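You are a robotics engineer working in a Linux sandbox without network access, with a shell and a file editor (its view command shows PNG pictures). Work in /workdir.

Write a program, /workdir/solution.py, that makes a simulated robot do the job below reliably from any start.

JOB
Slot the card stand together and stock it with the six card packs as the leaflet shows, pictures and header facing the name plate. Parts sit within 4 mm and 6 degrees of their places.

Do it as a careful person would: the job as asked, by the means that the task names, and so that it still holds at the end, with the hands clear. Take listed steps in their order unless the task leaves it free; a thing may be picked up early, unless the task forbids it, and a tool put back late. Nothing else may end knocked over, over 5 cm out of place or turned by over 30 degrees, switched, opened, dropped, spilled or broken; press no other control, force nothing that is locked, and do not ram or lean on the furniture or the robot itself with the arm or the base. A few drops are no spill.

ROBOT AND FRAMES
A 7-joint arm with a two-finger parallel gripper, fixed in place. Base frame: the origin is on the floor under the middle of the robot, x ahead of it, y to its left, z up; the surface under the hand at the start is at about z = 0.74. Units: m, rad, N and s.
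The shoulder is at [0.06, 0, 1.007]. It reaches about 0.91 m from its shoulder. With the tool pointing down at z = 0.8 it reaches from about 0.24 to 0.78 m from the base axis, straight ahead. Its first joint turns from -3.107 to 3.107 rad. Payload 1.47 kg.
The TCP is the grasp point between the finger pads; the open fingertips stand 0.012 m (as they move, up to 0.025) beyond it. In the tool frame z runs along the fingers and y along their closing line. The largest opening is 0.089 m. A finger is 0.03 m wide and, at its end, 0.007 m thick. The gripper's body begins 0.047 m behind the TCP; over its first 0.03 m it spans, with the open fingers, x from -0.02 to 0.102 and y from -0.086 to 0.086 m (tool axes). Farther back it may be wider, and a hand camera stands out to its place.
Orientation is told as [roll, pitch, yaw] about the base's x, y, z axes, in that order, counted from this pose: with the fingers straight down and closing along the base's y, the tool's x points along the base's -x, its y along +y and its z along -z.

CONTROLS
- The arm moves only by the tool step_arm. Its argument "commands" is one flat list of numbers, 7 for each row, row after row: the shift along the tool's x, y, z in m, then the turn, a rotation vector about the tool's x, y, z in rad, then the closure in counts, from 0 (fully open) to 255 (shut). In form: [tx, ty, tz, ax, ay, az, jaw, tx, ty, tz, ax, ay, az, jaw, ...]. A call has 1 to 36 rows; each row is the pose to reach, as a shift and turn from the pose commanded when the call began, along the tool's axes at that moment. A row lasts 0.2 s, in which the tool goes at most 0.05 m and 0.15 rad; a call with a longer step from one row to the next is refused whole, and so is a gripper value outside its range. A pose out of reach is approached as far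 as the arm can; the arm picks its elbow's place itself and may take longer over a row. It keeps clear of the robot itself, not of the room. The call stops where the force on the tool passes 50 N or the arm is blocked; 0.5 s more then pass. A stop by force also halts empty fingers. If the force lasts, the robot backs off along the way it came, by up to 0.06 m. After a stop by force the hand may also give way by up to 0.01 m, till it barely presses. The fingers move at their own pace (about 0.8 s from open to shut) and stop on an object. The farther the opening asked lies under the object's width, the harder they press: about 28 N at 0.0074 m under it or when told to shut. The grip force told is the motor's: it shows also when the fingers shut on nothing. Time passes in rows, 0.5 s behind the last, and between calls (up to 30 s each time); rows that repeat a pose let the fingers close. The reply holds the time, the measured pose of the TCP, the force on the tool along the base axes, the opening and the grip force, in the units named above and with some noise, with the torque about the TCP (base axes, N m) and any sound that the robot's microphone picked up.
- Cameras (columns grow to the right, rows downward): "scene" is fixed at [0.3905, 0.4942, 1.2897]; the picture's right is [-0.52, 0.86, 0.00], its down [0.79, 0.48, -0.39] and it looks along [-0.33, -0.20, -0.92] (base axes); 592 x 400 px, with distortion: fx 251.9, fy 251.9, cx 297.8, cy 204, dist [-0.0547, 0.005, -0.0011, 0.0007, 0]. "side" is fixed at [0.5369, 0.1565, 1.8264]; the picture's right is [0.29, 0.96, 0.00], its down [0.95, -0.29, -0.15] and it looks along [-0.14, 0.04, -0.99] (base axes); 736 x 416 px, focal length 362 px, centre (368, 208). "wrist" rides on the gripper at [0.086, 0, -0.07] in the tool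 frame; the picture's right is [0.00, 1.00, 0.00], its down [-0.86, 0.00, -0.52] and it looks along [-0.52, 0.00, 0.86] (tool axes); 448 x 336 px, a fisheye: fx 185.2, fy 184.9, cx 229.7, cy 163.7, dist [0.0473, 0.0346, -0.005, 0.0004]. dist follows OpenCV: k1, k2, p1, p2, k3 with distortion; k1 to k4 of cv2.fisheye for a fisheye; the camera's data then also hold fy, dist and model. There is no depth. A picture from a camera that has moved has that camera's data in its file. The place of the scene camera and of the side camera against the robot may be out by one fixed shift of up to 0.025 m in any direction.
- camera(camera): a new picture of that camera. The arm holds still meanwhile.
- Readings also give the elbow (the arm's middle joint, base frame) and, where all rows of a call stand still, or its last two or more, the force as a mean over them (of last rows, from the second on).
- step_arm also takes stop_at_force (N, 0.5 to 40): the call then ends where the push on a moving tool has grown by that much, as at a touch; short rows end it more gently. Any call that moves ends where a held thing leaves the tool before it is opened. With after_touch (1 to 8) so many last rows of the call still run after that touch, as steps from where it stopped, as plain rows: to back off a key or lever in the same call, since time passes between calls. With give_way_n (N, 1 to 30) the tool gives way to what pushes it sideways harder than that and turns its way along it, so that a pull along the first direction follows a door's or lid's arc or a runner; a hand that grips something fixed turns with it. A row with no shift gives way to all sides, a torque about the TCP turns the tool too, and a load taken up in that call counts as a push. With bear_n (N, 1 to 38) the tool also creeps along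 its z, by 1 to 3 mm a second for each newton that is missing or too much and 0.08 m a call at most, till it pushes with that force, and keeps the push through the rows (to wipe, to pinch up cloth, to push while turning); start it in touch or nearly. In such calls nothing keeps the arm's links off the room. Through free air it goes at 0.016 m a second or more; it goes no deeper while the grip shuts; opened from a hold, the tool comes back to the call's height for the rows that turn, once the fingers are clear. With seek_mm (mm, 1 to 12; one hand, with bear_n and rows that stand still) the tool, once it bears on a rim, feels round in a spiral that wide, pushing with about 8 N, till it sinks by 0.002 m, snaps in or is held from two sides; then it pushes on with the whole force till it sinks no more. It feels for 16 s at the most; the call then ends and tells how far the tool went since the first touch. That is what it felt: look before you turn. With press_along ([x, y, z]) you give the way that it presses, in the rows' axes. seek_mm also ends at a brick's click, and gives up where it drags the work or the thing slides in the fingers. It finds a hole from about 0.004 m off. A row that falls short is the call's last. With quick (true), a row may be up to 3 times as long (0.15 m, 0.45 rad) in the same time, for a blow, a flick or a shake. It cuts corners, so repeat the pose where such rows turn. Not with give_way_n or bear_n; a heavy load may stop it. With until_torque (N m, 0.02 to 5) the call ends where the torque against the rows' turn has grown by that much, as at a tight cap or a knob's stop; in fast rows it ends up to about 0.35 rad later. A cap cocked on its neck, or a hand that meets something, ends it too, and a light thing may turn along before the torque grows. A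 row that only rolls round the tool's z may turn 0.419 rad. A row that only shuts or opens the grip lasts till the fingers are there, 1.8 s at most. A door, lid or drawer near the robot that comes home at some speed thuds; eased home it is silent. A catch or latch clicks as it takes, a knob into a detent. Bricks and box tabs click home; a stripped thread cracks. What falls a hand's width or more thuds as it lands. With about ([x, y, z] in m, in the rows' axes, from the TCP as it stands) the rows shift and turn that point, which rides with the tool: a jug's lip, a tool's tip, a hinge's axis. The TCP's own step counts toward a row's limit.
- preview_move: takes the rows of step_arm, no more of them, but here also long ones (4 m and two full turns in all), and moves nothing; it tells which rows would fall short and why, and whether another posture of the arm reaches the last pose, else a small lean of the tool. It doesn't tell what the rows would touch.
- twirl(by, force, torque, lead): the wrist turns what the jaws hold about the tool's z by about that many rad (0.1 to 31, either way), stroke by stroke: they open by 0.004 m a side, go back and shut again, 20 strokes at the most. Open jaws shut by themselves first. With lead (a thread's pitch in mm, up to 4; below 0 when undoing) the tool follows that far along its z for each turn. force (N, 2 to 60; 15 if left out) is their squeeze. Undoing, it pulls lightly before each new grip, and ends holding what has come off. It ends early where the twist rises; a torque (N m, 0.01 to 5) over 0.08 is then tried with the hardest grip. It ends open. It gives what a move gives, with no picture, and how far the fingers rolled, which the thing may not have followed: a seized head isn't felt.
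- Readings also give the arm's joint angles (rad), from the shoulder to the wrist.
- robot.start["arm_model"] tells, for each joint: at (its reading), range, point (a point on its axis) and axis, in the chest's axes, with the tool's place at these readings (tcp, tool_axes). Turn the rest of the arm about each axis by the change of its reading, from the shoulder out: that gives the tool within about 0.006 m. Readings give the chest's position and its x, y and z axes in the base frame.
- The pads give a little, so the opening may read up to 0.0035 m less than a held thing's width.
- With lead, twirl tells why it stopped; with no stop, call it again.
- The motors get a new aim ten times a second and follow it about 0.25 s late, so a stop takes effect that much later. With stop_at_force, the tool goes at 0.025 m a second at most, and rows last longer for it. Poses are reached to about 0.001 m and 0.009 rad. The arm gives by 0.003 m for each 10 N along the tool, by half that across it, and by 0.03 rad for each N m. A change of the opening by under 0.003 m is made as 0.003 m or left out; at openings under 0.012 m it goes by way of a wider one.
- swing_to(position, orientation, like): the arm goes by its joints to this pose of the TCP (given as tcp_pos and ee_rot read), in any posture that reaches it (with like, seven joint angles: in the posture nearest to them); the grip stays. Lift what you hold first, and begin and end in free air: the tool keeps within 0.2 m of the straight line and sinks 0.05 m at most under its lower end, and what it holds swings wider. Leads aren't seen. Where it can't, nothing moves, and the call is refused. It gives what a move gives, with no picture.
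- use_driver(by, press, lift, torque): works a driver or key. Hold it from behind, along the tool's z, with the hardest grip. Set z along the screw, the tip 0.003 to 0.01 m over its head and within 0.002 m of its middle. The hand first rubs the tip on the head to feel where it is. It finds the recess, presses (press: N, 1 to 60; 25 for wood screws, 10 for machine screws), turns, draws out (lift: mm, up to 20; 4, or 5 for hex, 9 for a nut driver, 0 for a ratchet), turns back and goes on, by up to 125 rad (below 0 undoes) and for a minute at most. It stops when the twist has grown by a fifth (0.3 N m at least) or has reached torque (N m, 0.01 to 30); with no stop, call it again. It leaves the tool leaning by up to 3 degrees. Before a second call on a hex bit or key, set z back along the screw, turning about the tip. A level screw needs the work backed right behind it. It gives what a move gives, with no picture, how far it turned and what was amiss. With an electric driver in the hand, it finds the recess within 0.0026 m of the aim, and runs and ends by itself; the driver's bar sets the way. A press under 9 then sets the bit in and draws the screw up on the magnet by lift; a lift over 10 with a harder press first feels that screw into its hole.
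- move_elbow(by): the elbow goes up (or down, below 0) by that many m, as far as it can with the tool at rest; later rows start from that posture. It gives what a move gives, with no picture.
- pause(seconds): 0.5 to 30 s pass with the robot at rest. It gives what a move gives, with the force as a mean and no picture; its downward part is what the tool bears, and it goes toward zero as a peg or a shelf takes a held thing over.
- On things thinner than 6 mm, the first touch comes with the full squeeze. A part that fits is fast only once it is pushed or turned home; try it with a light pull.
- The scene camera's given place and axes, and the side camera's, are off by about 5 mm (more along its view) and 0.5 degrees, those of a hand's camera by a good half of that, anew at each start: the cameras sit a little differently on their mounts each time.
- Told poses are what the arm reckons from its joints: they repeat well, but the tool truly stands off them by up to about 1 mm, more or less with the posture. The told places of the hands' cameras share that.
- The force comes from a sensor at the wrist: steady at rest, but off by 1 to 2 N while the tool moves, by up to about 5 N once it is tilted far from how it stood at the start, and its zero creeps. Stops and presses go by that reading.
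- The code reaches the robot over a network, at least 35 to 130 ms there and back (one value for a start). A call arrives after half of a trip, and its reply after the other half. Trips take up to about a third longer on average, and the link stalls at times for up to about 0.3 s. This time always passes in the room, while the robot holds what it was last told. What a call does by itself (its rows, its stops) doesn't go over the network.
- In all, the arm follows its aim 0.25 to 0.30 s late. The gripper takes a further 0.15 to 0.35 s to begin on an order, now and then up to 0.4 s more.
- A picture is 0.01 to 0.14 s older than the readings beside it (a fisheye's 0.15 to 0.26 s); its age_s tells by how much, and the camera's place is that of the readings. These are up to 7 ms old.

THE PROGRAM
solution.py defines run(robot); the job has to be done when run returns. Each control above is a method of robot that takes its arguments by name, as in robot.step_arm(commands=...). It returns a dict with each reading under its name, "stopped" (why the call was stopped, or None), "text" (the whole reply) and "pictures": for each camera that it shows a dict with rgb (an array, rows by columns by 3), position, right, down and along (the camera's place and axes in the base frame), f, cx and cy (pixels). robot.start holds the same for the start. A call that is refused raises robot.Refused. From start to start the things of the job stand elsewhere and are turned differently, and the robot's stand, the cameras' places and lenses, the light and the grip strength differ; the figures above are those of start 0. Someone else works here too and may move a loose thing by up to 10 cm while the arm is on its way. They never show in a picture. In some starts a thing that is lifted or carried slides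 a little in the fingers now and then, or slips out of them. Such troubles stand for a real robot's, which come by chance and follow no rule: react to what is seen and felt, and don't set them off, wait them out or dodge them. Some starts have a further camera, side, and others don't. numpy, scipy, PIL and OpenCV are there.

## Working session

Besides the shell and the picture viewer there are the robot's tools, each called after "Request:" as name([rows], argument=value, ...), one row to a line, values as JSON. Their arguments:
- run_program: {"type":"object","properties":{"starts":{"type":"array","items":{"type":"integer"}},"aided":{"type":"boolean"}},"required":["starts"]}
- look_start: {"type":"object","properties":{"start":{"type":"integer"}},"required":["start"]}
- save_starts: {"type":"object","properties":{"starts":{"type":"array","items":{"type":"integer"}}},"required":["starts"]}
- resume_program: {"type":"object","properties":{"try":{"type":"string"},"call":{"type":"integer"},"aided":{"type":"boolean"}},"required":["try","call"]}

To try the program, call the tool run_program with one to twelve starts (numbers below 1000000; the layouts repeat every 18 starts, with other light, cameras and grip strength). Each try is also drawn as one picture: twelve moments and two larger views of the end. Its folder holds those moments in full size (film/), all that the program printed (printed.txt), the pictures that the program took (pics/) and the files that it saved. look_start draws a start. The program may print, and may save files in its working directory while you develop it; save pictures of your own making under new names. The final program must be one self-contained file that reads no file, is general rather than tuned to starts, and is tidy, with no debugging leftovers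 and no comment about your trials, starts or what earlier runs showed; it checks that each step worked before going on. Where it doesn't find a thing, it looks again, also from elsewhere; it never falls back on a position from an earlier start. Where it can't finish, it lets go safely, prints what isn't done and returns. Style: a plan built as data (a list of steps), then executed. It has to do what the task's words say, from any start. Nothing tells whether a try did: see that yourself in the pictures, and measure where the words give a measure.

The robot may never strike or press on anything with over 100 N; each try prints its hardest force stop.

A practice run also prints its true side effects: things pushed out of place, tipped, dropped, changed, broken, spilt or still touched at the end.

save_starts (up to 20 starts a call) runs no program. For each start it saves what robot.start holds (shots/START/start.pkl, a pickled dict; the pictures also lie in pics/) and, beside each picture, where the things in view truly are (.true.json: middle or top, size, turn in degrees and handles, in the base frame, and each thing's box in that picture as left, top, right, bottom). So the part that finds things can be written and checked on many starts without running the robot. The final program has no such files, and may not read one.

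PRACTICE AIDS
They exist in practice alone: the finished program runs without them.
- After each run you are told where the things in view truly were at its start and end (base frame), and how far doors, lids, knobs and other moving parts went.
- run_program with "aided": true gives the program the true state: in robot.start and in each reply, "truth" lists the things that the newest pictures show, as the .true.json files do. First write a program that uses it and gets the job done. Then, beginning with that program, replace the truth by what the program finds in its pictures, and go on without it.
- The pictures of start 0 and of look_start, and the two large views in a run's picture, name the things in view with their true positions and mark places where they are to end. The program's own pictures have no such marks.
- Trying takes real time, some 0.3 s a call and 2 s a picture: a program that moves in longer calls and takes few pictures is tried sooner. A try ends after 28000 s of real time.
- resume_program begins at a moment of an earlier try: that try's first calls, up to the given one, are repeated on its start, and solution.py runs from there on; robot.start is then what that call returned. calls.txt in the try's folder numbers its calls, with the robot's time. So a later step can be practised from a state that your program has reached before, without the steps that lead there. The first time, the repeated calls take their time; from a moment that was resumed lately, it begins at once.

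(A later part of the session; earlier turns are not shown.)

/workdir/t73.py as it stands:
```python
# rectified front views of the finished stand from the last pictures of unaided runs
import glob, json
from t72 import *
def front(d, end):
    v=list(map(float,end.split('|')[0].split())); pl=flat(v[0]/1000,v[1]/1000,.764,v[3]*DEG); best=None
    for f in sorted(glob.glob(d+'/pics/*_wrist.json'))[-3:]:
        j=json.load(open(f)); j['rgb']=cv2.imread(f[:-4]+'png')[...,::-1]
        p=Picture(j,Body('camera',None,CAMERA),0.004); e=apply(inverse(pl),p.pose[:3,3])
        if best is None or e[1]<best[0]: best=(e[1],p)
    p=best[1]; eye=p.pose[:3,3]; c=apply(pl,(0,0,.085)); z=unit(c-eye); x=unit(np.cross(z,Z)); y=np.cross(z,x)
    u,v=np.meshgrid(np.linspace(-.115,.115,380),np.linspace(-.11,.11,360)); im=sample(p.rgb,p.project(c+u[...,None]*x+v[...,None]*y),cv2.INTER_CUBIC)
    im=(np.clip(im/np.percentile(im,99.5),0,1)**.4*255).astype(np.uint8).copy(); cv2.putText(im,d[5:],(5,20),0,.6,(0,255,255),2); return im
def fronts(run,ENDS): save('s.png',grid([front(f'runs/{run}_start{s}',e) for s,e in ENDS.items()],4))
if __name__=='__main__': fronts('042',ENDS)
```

View /workdir/v/ep2s.png

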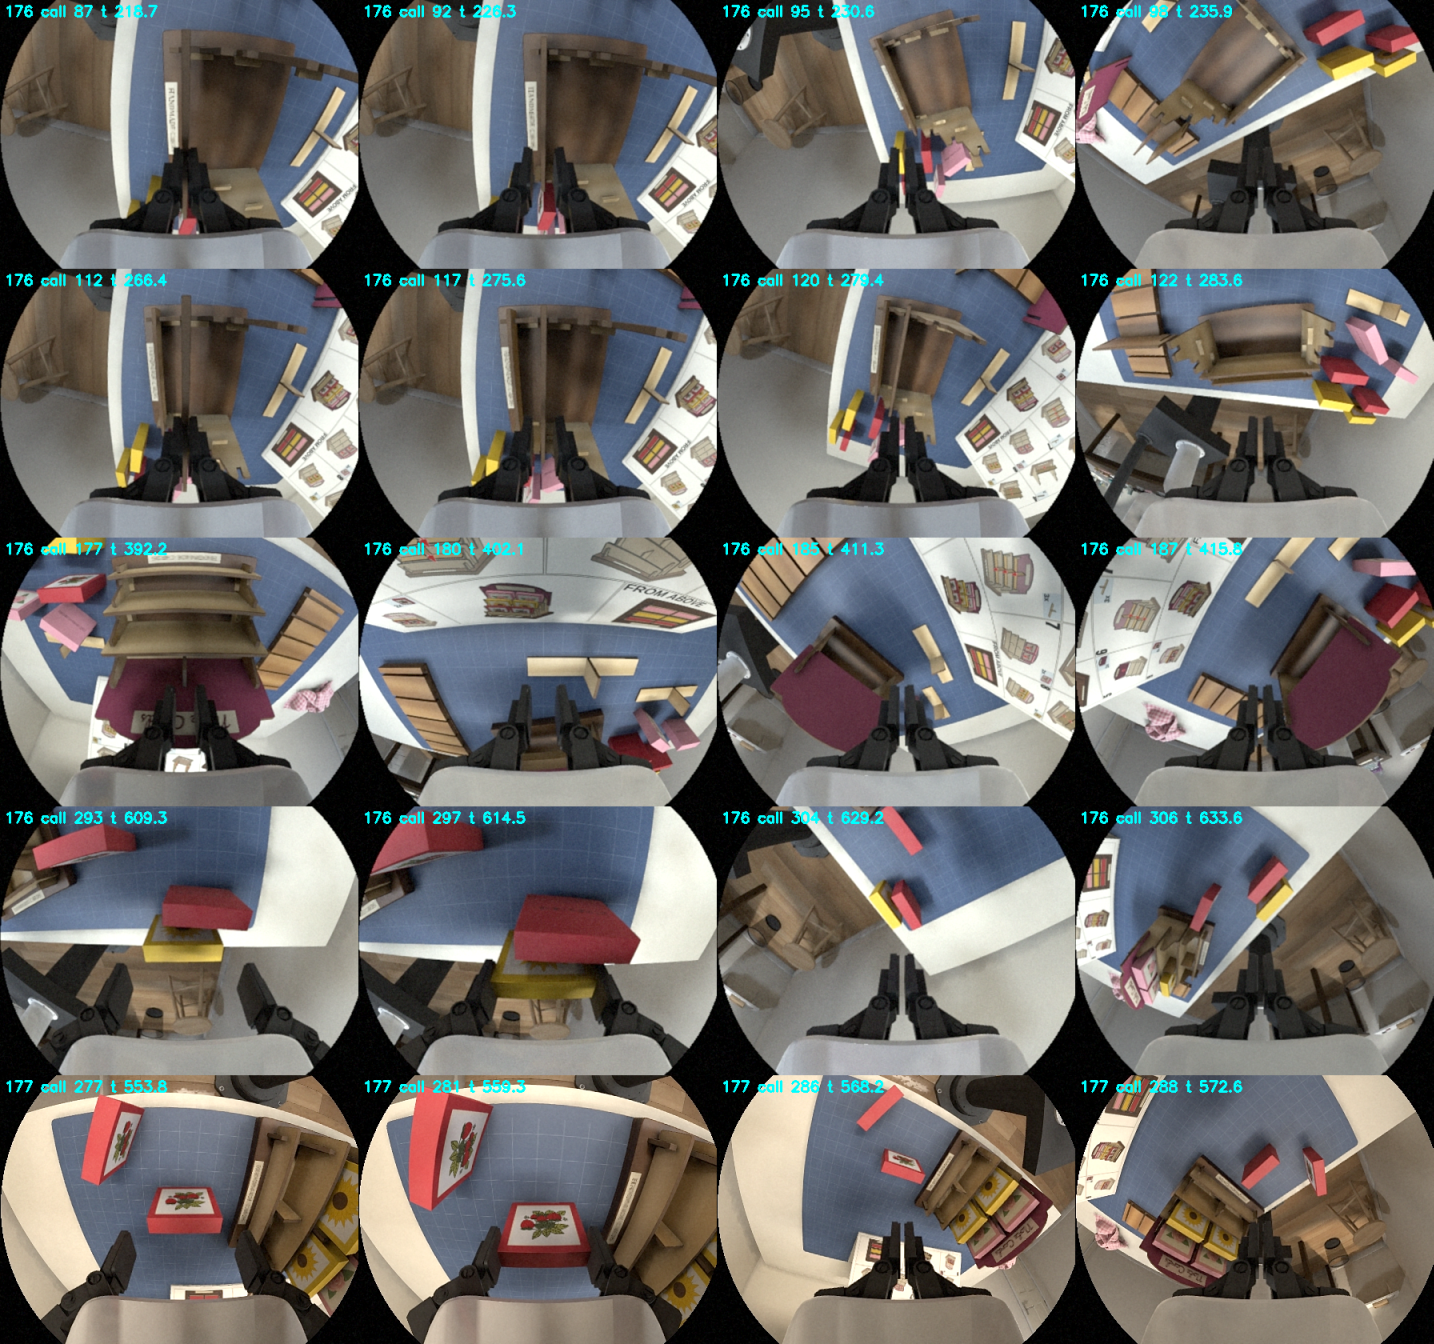

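View /workdir/v/ep3s.png

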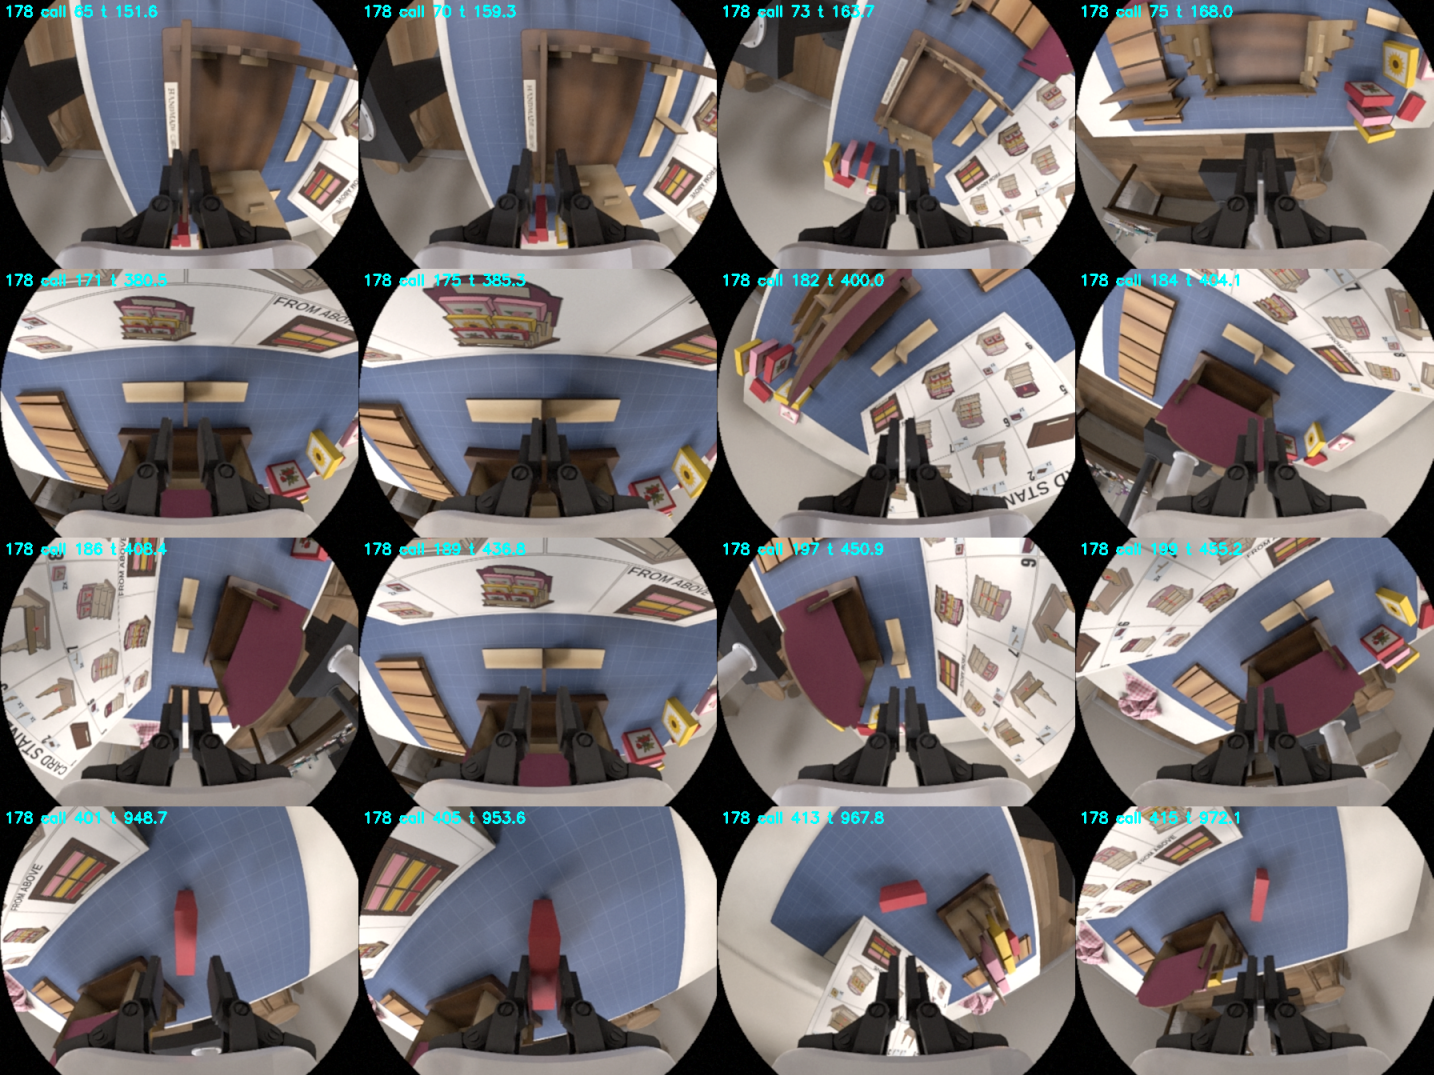

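View /workdir/v/ep4s.png

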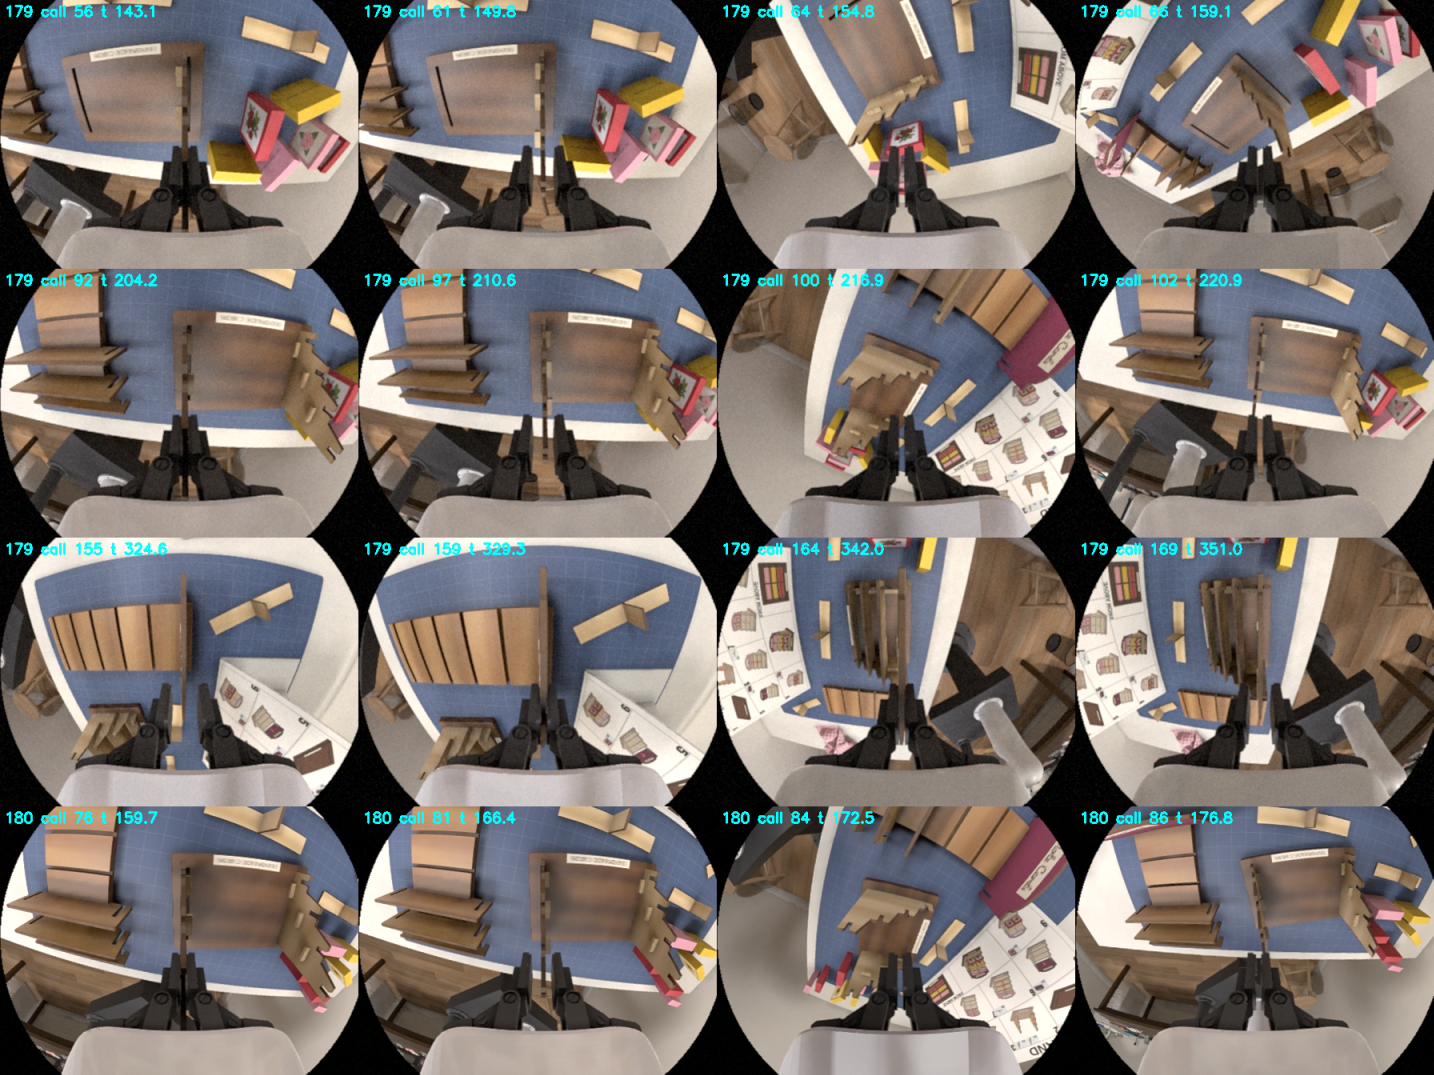

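```bash
cd /workdir
cmp solution.py final_v7.py
```

```text
(no output)
```

Request:
run_program(starts=[184,185,186,187,188,189,190,191,192,193,194,195])

```text
start 184: the program ran to its end; ended at 722 s after 356 calls; force stops 0; side effects: none; picture: runs/086_start184/film.png
truly, at the start (base frame, m): stand plinth middle [0.495, 0.265, 0.755], turned 56.0 degrees; stepped side middle [0.368, 0.431, 0.824], turned -135.0 degrees; stepped side middle [0.412, 0.475, 0.824], turned -135.0 degrees; low rail middle [0.272, 0.335, 0.771], turned -45.0 degrees; tall rail middle [0.304, 0.366, 0.788], turned -45.0 degrees; tall rail middle [0.336, 0.398, 0.788], turned -45.0 degrees; header panel middle [0.448, 0.512, 0.814], turned -45.0 degrees; divided shelf middle [0.768, 0.124, 0.772], turned -45.0 degrees; strawberry card pack middle [0.63, 0.07, 0.784], turned -42.0 degrees; strawberry card pack middle [0.632, -0.038, 0.784], turned -115.0 degrees; divided shelf middle [0.881, 0.161, 0.772], turned 17.0 degrees; sunflower card pack middle [0.757, 0.035, 0.784], turned -42.0 degrees; sunflower card pack middle [0.757, -0.036, 0.784], turned 126.0 degrees; divided shelf middle [0.679, 0.247, 0.772], turned 44.0 degrees; rose card pack middle [0.676, 0.116, 0.784], turned -42.0 degrees; rose card pack middle [0.722, -0.096, 0.784], turned -129.0 degrees
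truly, at the end (base frame, m): stand plinth middle [0.495, 0.266, 0.755], turned 56.0 degrees; stepped side middle [0.449, 0.199, 0.825], turned 56.0 degrees; stepped side middle [0.54, 0.333, 0.825], turned 56.0 degrees; low rail middle [0.538, 0.236, 0.786], turned 56.0 degrees; tall rail middle [0.509, 0.256, 0.803], turned 56.0 degrees; tall rail middle [0.48, 0.276, 0.837], turned -124.0 degrees; header panel middle [0.452, 0.295, 0.897], turned 56.0 degrees; divided shelf middle [0.524, 0.247, 0.796], turned 56.0 degrees; strawberry card pack middle [0.548, 0.282, 0.813], turned 56.0 degrees; strawberry card pack middle [0.499, 0.211, 0.813], turned 55.0 degrees; divided shelf middle [0.466, 0.286, 0.864], turned 56.0 degrees; sunflower card pack middle [0.519, 0.302, 0.847], turned 56.0 degrees; sunflower card pack middle [0.469, 0.23, 0.847], turned 56.0 degrees; divided shelf middle [0.494, 0.267, 0.83], turned -124.0 degrees; rose card pack middle [0.441, 0.25, 0.881], turned 55.0 degrees; rose card pack middle [0.489, 0.321, 0.881], turned 55.0 degrees
The stand is built and stocked.

start 185: the program ran to its end; ended at 689 s after 349 calls; force stops 0; side effects: none; picture: runs/086_start185/film.png
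truly, at the start (base frame, m): stand plinth middle [0.395, 0.319, 0.755], turned -155.0 degrees; stepped side middle [0.259, 0.5, 0.824], turned -135.0 degrees; stepped side middle [0.303, 0.543, 0.824], turned -135.0 degrees; low rail middle [0.163, 0.403, 0.771], turned -45.0 degrees; tall rail middle [0.194, 0.435, 0.788], turned -45.0 degrees; tall rail middle [0.226, 0.467, 0.788], turned -45.0 degrees; header panel middle [0.339, 0.58, 0.814], turned -45.0 degrees; divided shelf middle [0.63, 0.2, 0.772], turned 146.0 degrees; strawberry card pack middle [0.52, 0.138, 0.784], turned -42.0 degrees; strawberry card pack middle [0.615, -0.035, 0.784], turned 113.0 degrees; divided shelf middle [0.704, 0.237, 0.772], turned -45.0 degrees; sunflower card pack middle [0.789, 0.26, 0.784], turned -92.0 degrees; sunflower card pack middle [0.474, 0.092, 0.784], turned -49.0 degrees; divided shelf middle [0.523, 0.41, 0.772], turned -45.0 degrees; rose card pack middle [0.566, 0.184, 0.784], turned -42.0 degrees; rose card pack middle [0.73, 0.078, 0.784], turned -153.0 degrees
truly, at the end (base frame, m): stand plinth middle [0.395, 0.319, 0.755], turned -155.0 degrees; stepped side middle [0.469, 0.353, 0.825], turned -155.0 degrees; stepped side middle [0.322, 0.285, 0.825], turned -155.0 degrees; low rail middle [0.374, 0.366, 0.786], turned 25.0 degrees; tall rail middle [0.388, 0.334, 0.803], turned 25.0 degrees; tall rail middle [0.403, 0.303, 0.837], turned -155.0 degrees; header panel middle [0.418, 0.271, 0.897], turned -155.0 degrees; divided shelf middle [0.41, 0.286, 0.864], turned 25.0 degrees; strawberry card pack middle [0.42, 0.369, 0.813], turned -155.0 degrees; strawberry card pack middle [0.342, 0.333, 0.813], turned -156.0 degrees; divided shelf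 middle [0.396, 0.318, 0.83], turned -155.0 degrees; sunflower card pack middle [0.357, 0.301, 0.847], turned -155.0 degrees; sunflower card pack middle [0.435, 0.337, 0.847], turned -155.0 degrees; divided shelf middle [0.381, 0.349, 0.796], turned 25.0 degrees; rose card pack middle [0.449, 0.305, 0.881], turned -155.0 degrees; rose card pack middle [0.372, 0.27, 0.881], turned -155.0 degrees
The stand is built and stocked.

start 186: the program ran to its end; ended at 698 s after 358 calls; force stops 0; side effects: none; picture: runs/086_start186/film.png
truly, at the start (base frame, m): stand plinth middle [0.391, 0.175, 0.755], turned 149.0 degrees; stepped side middle [0.287, 0.416, 0.824], turned -135.0 degrees; stepped side middle [0.331, 0.46, 0.824], turned -135.0 degrees; low rail middle [0.191, 0.32, 0.771], turned -45.0 degrees; tall rail middle [0.222, 0.351, 0.788], turned -45.0 degrees; tall rail middle [0.254, 0.383, 0.788], turned -45.0 degrees; header panel middle [0.368, 0.496, 0.814], turned -45.0 degrees; divided shelf middle [0.685, 0.107, 0.772], turned -45.0 degrees; strawberry card pack middle [0.604, 0.064, 0.784], turned -114.0 degrees; strawberry card pack middle [0.598, -0.092, 0.784], turned 120.0 degrees; divided shelf middle [0.731, 0.153, 0.772], turned -45.0 degrees; sunflower card pack middle [0.747, -0.021, 0.784], turned 48.0 degrees; sunflower card pack middle [0.674, 0.001, 0.784], turned 131.0 degrees; divided shelf middle [0.551, 0.326, 0.772], turned -45.0 degrees; rose card pack middle [0.798, 0.154, 0.784], turned 126.0 degrees; rose card pack middle [0.542, 0.0, 0.784], turned -63.0 degrees
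truly, at the end (base frame, m): stand plinth middle [0.391, 0.175, 0.755], turned 149.0 degrees; stepped side middle [0.461, 0.134, 0.825], turned 149.0 degrees; stepped side middle [0.322, 0.216, 0.825], turned 149.0 degrees; low rail middle [0.418, 0.22, 0.786], turned -31.0 degrees; tall rail middle [0.4, 0.19, 0.803], turned -31.0 degrees; tall rail middle [0.382, 0.16, 0.837], turned -31.0 degrees; header panel middle [0.364, 0.13, 0.897], turned 149.0 degrees; divided shelf middle [0.373, 0.145, 0.864], turned 150.0 degrees; strawberry card pack middle [0.373, 0.228, 0.813], turned 149.0 degrees; strawberry card pack middle [0.446, 0.183, 0.813], turned 149.0 degrees; divided shelf middle [0.391, 0.175, 0.83], turned 149.0 degrees; sunflower card pack middle [0.429, 0.153, 0.847], turned 149.0 degrees; sunflower card pack middle [0.354, 0.197, 0.847], turned 149.0 degrees; divided shelf middle [0.409, 0.204, 0.796], turned -30.0 degrees; rose card pack middle [0.336, 0.167, 0.881], turned 149.0 degrees; rose card pack middle [0.41, 0.124, 0.881], turned 150.0 degrees
The stand is built and stocked.

start 187: the program ran to its end; ended at 747 s after 372 calls; force stops 0; side effects: none; picture: runs/086_start187/film.png
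truly, at the start (base frame, m): stand plinth middle [0.486, 0.253, 0.755], turned -41.0 degrees; stepped side middle [0.39, 0.484, 0.824], turned -137.0 degrees; stepped side middle [0.435, 0.527, 0.824], turned -137.0 degrees; low rail middle [0.291, 0.39, 0.771], turned -47.0 degrees; tall rail middle [0.323, 0.421, 0.788], turned -47.0 degrees; tall rail middle [0.356, 0.452, 0.788], turned -47.0 degrees; header panel middle [0.472, 0.562, 0.814], turned -47.0 degrees; divided shelf middle [0.78, 0.165, 0.772], turned -47.0 degrees; strawberry card pack middle [0.863, 0.063, 0.784], turned 7.0 degrees; strawberry card pack middle [0.634, 0.015, 0.784], turned -52.0 degrees; divided shelf middle [0.91, 0.187, 0.772], turned -93.0 degrees; sunflower card pack middle [0.696, 0.067, 0.784], turned 43.0 degrees; sunflower card pack middle [0.676, 0.145, 0.784], turned -143.0 degrees; divided shelf middle [0.604, 0.38, 0.772], turned 91.0 degrees; rose card pack middle [0.685, -0.096, 0.784], turned 124.0 degrees; rose card pack middle [0.741, -0.053, 0.784], turned 55.0 degrees
truly, at the end (base frame, m): stand plinth middle [0.487, 0.254, 0.755], turned -42.0 degrees; stepped side middle [0.426, 0.308, 0.825], turned -42.0 degrees; stepped side middle [0.547, 0.201, 0.825], turned -42.0 degrees; low rail middle [0.452, 0.215, 0.786], turned 138.0 degrees; tall rail middle [0.475, 0.241, 0.803], turned 138.0 degrees; tall rail middle [0.499, 0.267, 0.837], turned 138.0 degrees; header panel middle [0.521, 0.293, 0.897], turned -42.0 degrees; divided shelf middle [0.464, 0.229, 0.796], turned -42.0 degrees; strawberry card pack middle [0.495, 0.2, 0.813], turned -42.0 degrees; strawberry card pack middle [0.43, 0.256, 0.813], turned -42.0 degrees; divided shelf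 middle [0.511, 0.28, 0.864], turned -42.0 degrees; sunflower card pack middle [0.454, 0.283, 0.847], turned -42.0 degrees; sunflower card pack middle [0.517, 0.226, 0.847], turned -42.0 degrees; divided shelf middle [0.488, 0.255, 0.83], turned -42.0 degrees; rose card pack middle [0.478, 0.309, 0.881], turned -41.0 degrees; rose card pack middle [0.542, 0.252, 0.881], turned -41.0 degrees
The stand is built and stocked.

start 188: the program ran to its end; ended at 853 s after 417 calls; force stops 0; side effects: none; picture: runs/086_start188/film.png
truly, at the start (base frame, m): stand plinth middle [0.448, 0.146, 0.755], turned 78.0 degrees; stepped side middle [0.33, 0.358, 0.824], turned -135.0 degrees; stepped side middle [0.374, 0.402, 0.824], turned -135.0 degrees; low rail middle [0.233, 0.262, 0.771], turned -45.0 degrees; tall rail middle [0.265, 0.293, 0.788], turned -45.0 degrees; tall rail middle [0.297, 0.325, 0.788], turned -45.0 degrees; header panel middle [0.41, 0.438, 0.814], turned -45.0 degrees; divided shelf middle [0.728, 0.049, 0.772], turned -45.0 degrees; strawberry card pack middle [0.804, -0.071, 0.784], turned 41.0 degrees; strawberry card pack middle [0.766, -0.183, 0.753], turned 75.0 degrees; divided shelf middle [0.861, 0.091, 0.772], turned -148.0 degrees; sunflower card pack middle [0.718, -0.039, 0.784], turned -42.0 degrees; sunflower card pack middle [0.577, -0.03, 0.784], turned 32.0 degrees; divided shelf middle [0.594, 0.269, 0.772], turned -45.0 degrees; rose card pack middle [0.636, 0.042, 0.784], turned -42.0 degrees; rose card pack middle [0.653, -0.088, 0.784], turned 95.0 degrees
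truly, at the end (base frame, m): stand plinth middle [0.448, 0.146, 0.755], turned 78.0 degrees; stepped side middle [0.431, 0.067, 0.825], turned 78.0 degrees; stepped side middle [0.465, 0.225, 0.825], turned 78.0 degrees; low rail middle [0.499, 0.135, 0.786], turned -102.0 degrees; tall rail middle [0.465, 0.142, 0.803], turned -102.0 degrees; tall rail middle [0.431, 0.15, 0.837], turned -102.0 degrees; header panel middle [0.397, 0.157, 0.897], turned 78.0 degrees; divided shelf middle [0.447, 0.147, 0.83], turned -102.0 degrees; strawberry card pack middle [0.491, 0.18, 0.813], turned 78.0 degrees; strawberry card pack middle [0.473, 0.096, 0.813], turned 78.0 degrees; divided shelf middle [0.481, 0.138, 0.796], turned -102.0 degrees; sunflower card pack middle [0.457, 0.187, 0.847], turned 79.0 degrees; sunflower card pack middle [0.439, 0.103, 0.847], turned 78.0 degrees; divided shelf middle [0.413, 0.154, 0.864], turned 78.0 degrees; rose card pack middle [0.405, 0.111, 0.881], turned 78.0 degrees; rose card pack middle [0.424, 0.196, 0.881], turned 79.0 degrees
The stand is built and stocked.

start 189: the program ran to its end; ended at 609 s after 327 calls; force stops 0; side effects: none; picture: runs/086_start189/film.png
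truly, at the start (base frame, m): stand plinth middle [0.486, 0.257, 0.755], turned 54.0 degrees; stepped side middle [0.307, 0.453, 0.824], turned -131.0 degrees; stepped side middle [0.348, 0.5, 0.824], turned -131.0 degrees; low rail middle [0.218, 0.35, 0.771], turned -41.0 degrees; tall rail middle [0.248, 0.384, 0.788], turned -41.0 degrees; tall rail middle [0.277, 0.418, 0.788], turned -41.0 degrees; header panel middle [0.382, 0.539, 0.814], turned -41.0 degrees; divided shelf middle [0.727, 0.174, 0.772], turned -41.0 degrees; strawberry card pack middle [0.593, 0.111, 0.784], turned -38.0 degrees; strawberry card pack middle [0.676, 0.002, 0.784], turned 20.0 degrees; divided shelf middle [0.84, 0.242, 0.772], turned 23.0 degrees; sunflower card pack middle [0.723, 0.085, 0.784], turned -38.0 degrees; sunflower card pack middle [0.555, 0.049, 0.784], turned 62.0 degrees; divided shelf middle [0.565, 0.404, 0.772], turned -47.0 degrees; rose card pack middle [0.584, -0.031, 0.784], turned -49.0 degrees; rose card pack middle [0.771, 0.024, 0.784], turned -135.0 degrees
truly, at the end (base frame, m): stand plinth middle [0.486, 0.257, 0.755], turned 54.0 degrees; stepped side middle [0.438, 0.192, 0.825], turned 54.0 degrees; stepped side middle [0.533, 0.323, 0.825], turned 54.0 degrees; low rail middle [0.528, 0.227, 0.786], turned 54.0 degrees; tall rail middle [0.499, 0.247, 0.803], turned 54.0 degrees; tall rail middle [0.471, 0.268, 0.837], turned 54.0 degrees; header panel middle [0.443, 0.289, 0.897], turned 54.0 degrees; divided shelf middle [0.457, 0.279, 0.864], turned 54.0 degrees; strawberry card pack middle [0.488, 0.201, 0.813], turned 54.0 degrees; strawberry card pack middle [0.539, 0.272, 0.813], turned 54.0 degrees; divided shelf middle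 [0.485, 0.258, 0.83], turned 54.0 degrees; sunflower card pack middle [0.46, 0.222, 0.847], turned 54.0 degrees; sunflower card pack middle [0.511, 0.292, 0.847], turned 53.0 degrees; divided shelf middle [0.513, 0.238, 0.796], turned -126.0 degrees; rose card pack middle [0.483, 0.313, 0.881], turned 54.0 degrees; rose card pack middle [0.432, 0.243, 0.881], turned 54.0 degrees
The stand is built and stocked.

start 190: the program ran to its end; ended at 849 s after 402 calls; force stops 0; side effects: none; picture: runs/086_start190/film.png
truly, at the start (base frame, m): stand plinth middle [0.437, 0.243, 0.755], turned -129.0 degrees; stepped side middle [0.324, 0.421, 0.824], turned -134.0 degrees; stepped side middle [0.367, 0.465, 0.824], turned -134.0 degrees; low rail middle [0.229, 0.323, 0.771], turned -44.0 degrees; tall rail middle [0.26, 0.355, 0.788], turned -44.0 degrees; tall rail middle [0.292, 0.387, 0.788], turned -44.0 degrees; header panel middle [0.403, 0.502, 0.814], turned -44.0 degrees; divided shelf middle [0.727, 0.118, 0.772], turned -44.0 degrees; strawberry card pack middle [0.598, 0.054, 0.784], turned -74.0 degrees; strawberry card pack middle [0.699, -0.126, 0.783], turned 102.0 degrees; divided shelf middle [0.869, 0.179, 0.772], turned 75.0 degrees; sunflower card pack middle [0.737, 0.026, 0.784], turned -55.0 degrees; sunflower card pack middle [0.531, -0.017, 0.784], turned -27.0 degrees; divided shelf middle [0.59, 0.335, 0.772], turned -44.0 degrees; rose card pack middle [0.635, 0.109, 0.784], turned -41.0 degrees; rose card pack middle [0.714, -0.042, 0.784], turned 102.0 degrees
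truly, at the end (base frame, m): stand plinth middle [0.438, 0.243, 0.755], turned -130.0 degrees; stepped side middle [0.49, 0.305, 0.825], turned -130.0 degrees; stepped side middle [0.387, 0.18, 0.825], turned -130.0 degrees; low rail middle [0.398, 0.276, 0.786], turned 50.0 degrees; tall rail middle [0.425, 0.253, 0.803], turned 50.0 degrees; tall rail middle [0.452, 0.231, 0.837], turned 50.0 degrees; header panel middle [0.479, 0.209, 0.897], turned -130.0 degrees; divided shelf middle [0.466, 0.22, 0.864], turned -130.0 degrees; strawberry card pack middle [0.384, 0.233, 0.813], turned -130.0 degrees; strawberry card pack middle [0.439, 0.299, 0.813], turned -130.0 degrees; divided shelf middle [0.439, 0.242, 0.83], turned 50.0 degrees; sunflower card pack middle [0.41, 0.21, 0.847], turned -130.0 degrees; sunflower card pack middle [0.466, 0.276, 0.847], turned -130.0 degrees; divided shelf middle [0.412, 0.266, 0.796], turned 50.0 degrees; rose card pack middle [0.493, 0.255, 0.881], turned -129.0 degrees; rose card pack middle [0.438, 0.188, 0.881], turned -129.0 degrees
The stand is built and stocked.

start 191: the program ran to its end; ended at 775 s after 385 calls; force stops 0; side effects: none; picture: runs/086_start191/film.png
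truly, at the start (base frame, m): stand plinth middle [0.493, 0.207, 0.755], turned -138.0 degrees; stepped side middle [0.371, 0.399, 0.824], turned -134.0 degrees; stepped side middle [0.414, 0.443, 0.824], turned -134.0 degrees; low rail middle [0.276, 0.301, 0.771], turned -44.0 degrees; tall rail middle [0.307, 0.333, 0.788], turned -44.0 degrees; tall rail middle [0.339, 0.365, 0.788], turned -44.0 degrees; header panel middle [0.45, 0.48, 0.814], turned -44.0 degrees; divided shelf middle [0.797, 0.093, 0.772], turned 125.0 degrees; strawberry card pack middle [0.636, 0.04, 0.784], turned -41.0 degrees; strawberry card pack middle [0.634, -0.113, 0.784], turned -38.0 degrees; divided shelf middle [0.801, 0.178, 0.772], turned 140.0 degrees; sunflower card pack middle [0.771, 0.023, 0.784], turned -41.0 degrees; sunflower card pack middle [0.591, -0.006, 0.784], turned -48.0 degrees; divided shelf middle [0.663, 0.293, 0.772], turned 132.0 degrees; rose card pack middle [0.699, 0.075, 0.784], turned -112.0 degrees; rose card pack middle [0.813, -0.064, 0.784], turned -65.0 degrees
truly, at the end (base frame, m): stand plinth middle [0.493, 0.207, 0.755], turned -138.0 degrees; stepped side middle [0.553, 0.26, 0.825], turned -138.0 degrees; stepped side middle [0.432, 0.152, 0.825], turned -138.0 degrees; low rail middle [0.458, 0.246, 0.786], turned 42.0 degrees; tall rail middle [0.481, 0.219, 0.803], turned -138.0 degrees; tall rail middle [0.505, 0.193, 0.837], turned -138.0 degrees; header panel middle [0.528, 0.167, 0.897], turned -138.0 degrees; divided shelf middle [0.493, 0.205, 0.83], turned 42.0 degrees; strawberry card pack middle [0.437, 0.203, 0.813], turned -138.0 degrees; strawberry card pack middle [0.502, 0.261, 0.813], turned -138.0 degrees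; divided shelf middle [0.516, 0.181, 0.864], turned 42.0 degrees; sunflower card pack middle [0.46, 0.177, 0.847], turned -138.0 degrees; sunflower card pack middle [0.525, 0.234, 0.847], turned -139.0 degrees; divided shelf middle [0.47, 0.231, 0.796], turned -138.0 degrees; rose card pack middle [0.483, 0.151, 0.881], turned -139.0 degrees; rose card pack middle [0.548, 0.207, 0.881], turned -138.0 degrees
The stand is built and stocked.

start 192: the program ran to its end; ended at 673 s after 352 calls; force stops 0; side effects: none; picture: runs/086_start192/film.png
truly, at the start (base frame, m): stand plinth middle [0.371, 0.22, 0.755], turned 84.0 degrees; stepped side middle [0.231, 0.446, 0.824], turned -135.0 degrees; stepped side middle [0.275, 0.489, 0.824], turned -135.0 degrees; low rail middle [0.134, 0.349, 0.771], turned -45.0 degrees; tall rail middle [0.166, 0.381, 0.788], turned -45.0 degrees; tall rail middle [0.198, 0.413, 0.788], turned -45.0 degrees; header panel middle [0.312, 0.526, 0.814], turned -45.0 degrees; divided shelf middle [0.628, 0.136, 0.772], turned -45.0 degrees; strawberry card pack middle [0.49, 0.083, 0.784], turned -42.0 degrees; strawberry card pack middle [0.534, -0.075, 0.784], turned -149.0 degrees; divided shelf middle [0.717, 0.053, 0.772], turned 47.0 degrees; sunflower card pack middle [0.769, 0.197, 0.784], turned -129.0 degrees; sunflower card pack middle [0.606, 0.06, 0.784], turned -64.0 degrees; divided shelf middle [0.495, 0.355, 0.772], turned -45.0 degrees; rose card pack middle [0.636, 0.215, 0.784], turned 142.0 degrees; rose card pack middle [0.699, 0.137, 0.784], turned -28.0 degrees
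truly, at the end (base frame, m): stand plinth middle [0.371, 0.22, 0.755], turned 84.0 degrees; stepped side middle [0.364, 0.14, 0.825], turned 84.0 degrees; stepped side middle [0.379, 0.301, 0.825], turned 84.0 degrees; low rail middle [0.423, 0.215, 0.786], turned 84.0 degrees; tall rail middle [0.389, 0.218, 0.803], turned -96.0 degrees; tall rail middle [0.354, 0.222, 0.837], turned -96.0 degrees; header panel middle [0.319, 0.226, 0.897], turned 84.0 degrees; divided shelf middle [0.336, 0.225, 0.864], turned 84.0 degrees; strawberry card pack middle [0.402, 0.173, 0.813], turned 84.0 degrees; strawberry card pack middle [0.412, 0.26, 0.813], turned 84.0 degrees; divided shelf middle [0.371, 0.221, 0.83], turned 84.0 degrees; sunflower card pack middle [0.377, 0.262, 0.847], turned 84.0 degrees; sunflower card pack middle [0.369, 0.178, 0.847], turned 84.0 degrees; divided shelf middle [0.406, 0.217, 0.796], turned -96.0 degrees; rose card pack middle [0.332, 0.181, 0.881], turned 85.0 degrees; rose card pack middle [0.341, 0.266, 0.881], turned 85.0 degrees
The stand is built and stocked.

start 193: the program ran to its end; ended at 675 s after 334 calls; force stops 0; side effects: none; picture: runs/086_start193/film.png
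truly, at the start (base frame, m): stand plinth middle [0.464, 0.346, 0.755], turned 153.0 degrees; stepped side middle [0.301, 0.538, 0.824], turned -132.0 degrees; stepped side middle [0.342, 0.584, 0.824], turned -132.0 degrees; low rail middle [0.209, 0.437, 0.771], turned -42.0 degrees; tall rail middle [0.239, 0.47, 0.788], turned -42.0 degrees; tall rail middle [0.269, 0.504, 0.788], turned -42.0 degrees; header panel middle [0.377, 0.622, 0.814], turned -42.0 degrees; divided shelf middle [0.714, 0.25, 0.772], turned -42.0 degrees; strawberry card pack middle [0.625, 0.194, 0.784], turned -128.0 degrees; strawberry card pack middle [0.554, 0.066, 0.784], turned -50.0 degrees; divided shelf middle [0.758, 0.298, 0.772], turned -42.0 degrees; sunflower card pack middle [0.856, 0.28, 0.784], turned -32.0 degrees; sunflower card pack middle [0.535, 0.142, 0.784], turned -46.0 degrees; divided shelf middle [0.595, 0.446, 0.772], turned 118.0 degrees; rose card pack middle [0.718, 0.168, 0.784], turned -76.0 degrees; rose card pack middle [0.678, 0.014, 0.784], turned -143.0 degrees
truly, at the end (base frame, m): stand plinth middle [0.464, 0.346, 0.755], turned 153.0 degrees; stepped side middle [0.536, 0.309, 0.825], turned 153.0 degrees; stepped side middle [0.391, 0.382, 0.825], turned 153.0 degrees; low rail middle [0.487, 0.392, 0.786], turned -27.0 degrees; tall rail middle [0.471, 0.361, 0.803], turned -27.0 degrees; tall rail middle [0.455, 0.33, 0.837], turned 153.0 degrees; header panel middle [0.44, 0.298, 0.897], turned 153.0 degrees; divided shelf middle [0.463, 0.345, 0.83], turned 153.0 degrees; strawberry card pack middle [0.442, 0.396, 0.813], turned 153.0 degrees; strawberry card pack middle [0.518, 0.358, 0.813], turned 153.0 degrees; divided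 shelf middle [0.447, 0.314, 0.864], turned 153.0 degrees; sunflower card pack middle [0.425, 0.366, 0.847], turned 154.0 degrees; sunflower card pack middle [0.502, 0.326, 0.847], turned 153.0 degrees; divided shelf middle [0.478, 0.377, 0.796], turned 153.0 degrees; rose card pack middle [0.409, 0.334, 0.881], turned 153.0 degrees; rose card pack middle [0.485, 0.295, 0.881], turned 153.0 degrees
The stand is built and stocked.

start 194: the program ran to its end; ended at 658 s after 339 calls; force stops 0; side effects: none; picture: runs/086_start194/film.png
truly, at the start (base frame, m): stand plinth middle [0.544, 0.152, 0.755], turned -32.0 degrees; stepped side middle [0.392, 0.38, 0.824], turned -134.0 degrees; stepped side middle [0.435, 0.425, 0.824], turned -134.0 degrees; low rail middle [0.297, 0.282, 0.771], turned -44.0 degrees; tall rail middle [0.328, 0.314, 0.788], turned -44.0 degrees; tall rail middle [0.36, 0.347, 0.788], turned -44.0 degrees; header panel middle [0.47, 0.462, 0.814], turned -44.0 degrees; divided shelf middle [0.796, 0.08, 0.772], turned -44.0 degrees; strawberry card pack middle [0.66, 0.024, 0.784], turned -41.0 degrees; strawberry card pack middle [0.698, -0.102, 0.784], turned -48.0 degrees; divided shelf middle [0.916, 0.113, 0.772], turned -32.0 degrees; sunflower card pack middle [0.657, -0.115, 0.784], turned 137.0 degrees; sunflower card pack middle [0.615, -0.023, 0.784], turned -48.0 degrees; divided shelf middle [0.658, 0.296, 0.772], turned -44.0 degrees; rose card pack middle [0.726, 0.057, 0.784], turned 97.0 degrees; rose card pack middle [0.781, -0.048, 0.784], turned -51.0 degrees
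truly, at the end (base frame, m): stand plinth middle [0.544, 0.152, 0.755], turned -32.0 degrees; stepped side middle [0.476, 0.195, 0.825], turned -32.0 degrees; stepped side middle [0.613, 0.11, 0.825], turned -32.0 degrees; low rail middle [0.517, 0.108, 0.786], turned -32.0 degrees; tall rail middle [0.535, 0.138, 0.803], turned 148.0 degrees; tall rail middle [0.554, 0.168, 0.837], turned 148.0 degrees; header panel middle [0.572, 0.197, 0.897], turned -32.0 degrees; divided shelf middle [0.527, 0.124, 0.796], turned -32.0 degrees; strawberry card pack middle [0.489, 0.147, 0.813], turned -32.0 degrees; strawberry card pack middle [0.562, 0.099, 0.813], turned -32.0 degrees; divided shelf middle [0.563, 0.182, 0.864], turned -32.0 degrees; sunflower card pack middle [0.581, 0.129, 0.847], turned -32.0 degrees; sunflower card pack middle [0.508, 0.175, 0.847], turned -32.0 degrees; divided shelf middle [0.546, 0.153, 0.83], turned 148.0 degrees; rose card pack middle [0.526, 0.204, 0.881], turned -32.0 degrees; rose card pack middle [0.599, 0.159, 0.881], turned -32.0 degrees
The stand is built and stocked.

start 195: the program ran to its end; ended at 706 s after 367 calls; force stops 0; side effects: none; picture: runs/086_start195/film.png
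truly, at the start (base frame, m): stand plinth middle [0.442, 0.134, 0.755], turned 45.0 degrees; stepped side middle [0.299, 0.389, 0.824], turned -135.0 degrees; stepped side middle [0.342, 0.433, 0.824], turned -135.0 degrees; low rail middle [0.203, 0.292, 0.771], turned -45.0 degrees; tall rail middle [0.235, 0.324, 0.788], turned -45.0 degrees; tall rail middle [0.266, 0.356, 0.788], turned -45.0 degrees; header panel middle [0.379, 0.47, 0.814], turned -45.0 degrees; divided shelf middle [0.7, 0.084, 0.772], turned -45.0 degrees; strawberry card pack middle [0.563, 0.029, 0.784], turned -42.0 degrees; strawberry card pack middle [0.561, -0.082, 0.784], turned -157.0 degrees; divided shelf middle [0.834, 0.154, 0.772], turned 4.0 degrees; sunflower card pack middle [0.661, -0.077, 0.784], turned 155.0 degrees; sunflower card pack middle [0.517, -0.017, 0.784], turned -49.0 degrees; divided shelf middle [0.564, 0.302, 0.772], turned -45.0 degrees; rose card pack middle [0.621, 0.05, 0.784], turned -82.0 degrees; rose card pack middle [0.626, -0.15, 0.784], turned 103.0 degrees
truly, at the end (base frame, m): stand plinth middle [0.442, 0.134, 0.755], turned 45.0 degrees; stepped side middle [0.385, 0.076, 0.825], turned 45.0 degrees; stepped side middle [0.499, 0.191, 0.825], turned 45.0 degrees; low rail middle [0.479, 0.097, 0.786], turned -135.0 degrees; tall rail middle [0.454, 0.122, 0.803], turned -135.0 degrees; tall rail middle [0.43, 0.146, 0.837], turned -135.0 degrees; header panel middle [0.405, 0.171, 0.897], turned 45.0 degrees; divided shelf middle [0.417, 0.158, 0.864], turned 45.0 degrees; strawberry card pack middle [0.437, 0.078, 0.813], turned 45.0 degrees; strawberry card pack middle [0.497, 0.139, 0.813], turned 45.0 degrees; divided shelf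 middle [0.466, 0.109, 0.796], turned -135.0 degrees; sunflower card pack middle [0.473, 0.163, 0.847], turned 46.0 degrees; sunflower card pack middle [0.412, 0.102, 0.847], turned 46.0 degrees; divided shelf middle [0.442, 0.134, 0.83], turned -135.0 degrees; rose card pack middle [0.447, 0.188, 0.881], turned 45.0 degrees; rose card pack middle [0.387, 0.127, 0.881], turned 45.0 degrees
The stand is built and stocked.
```

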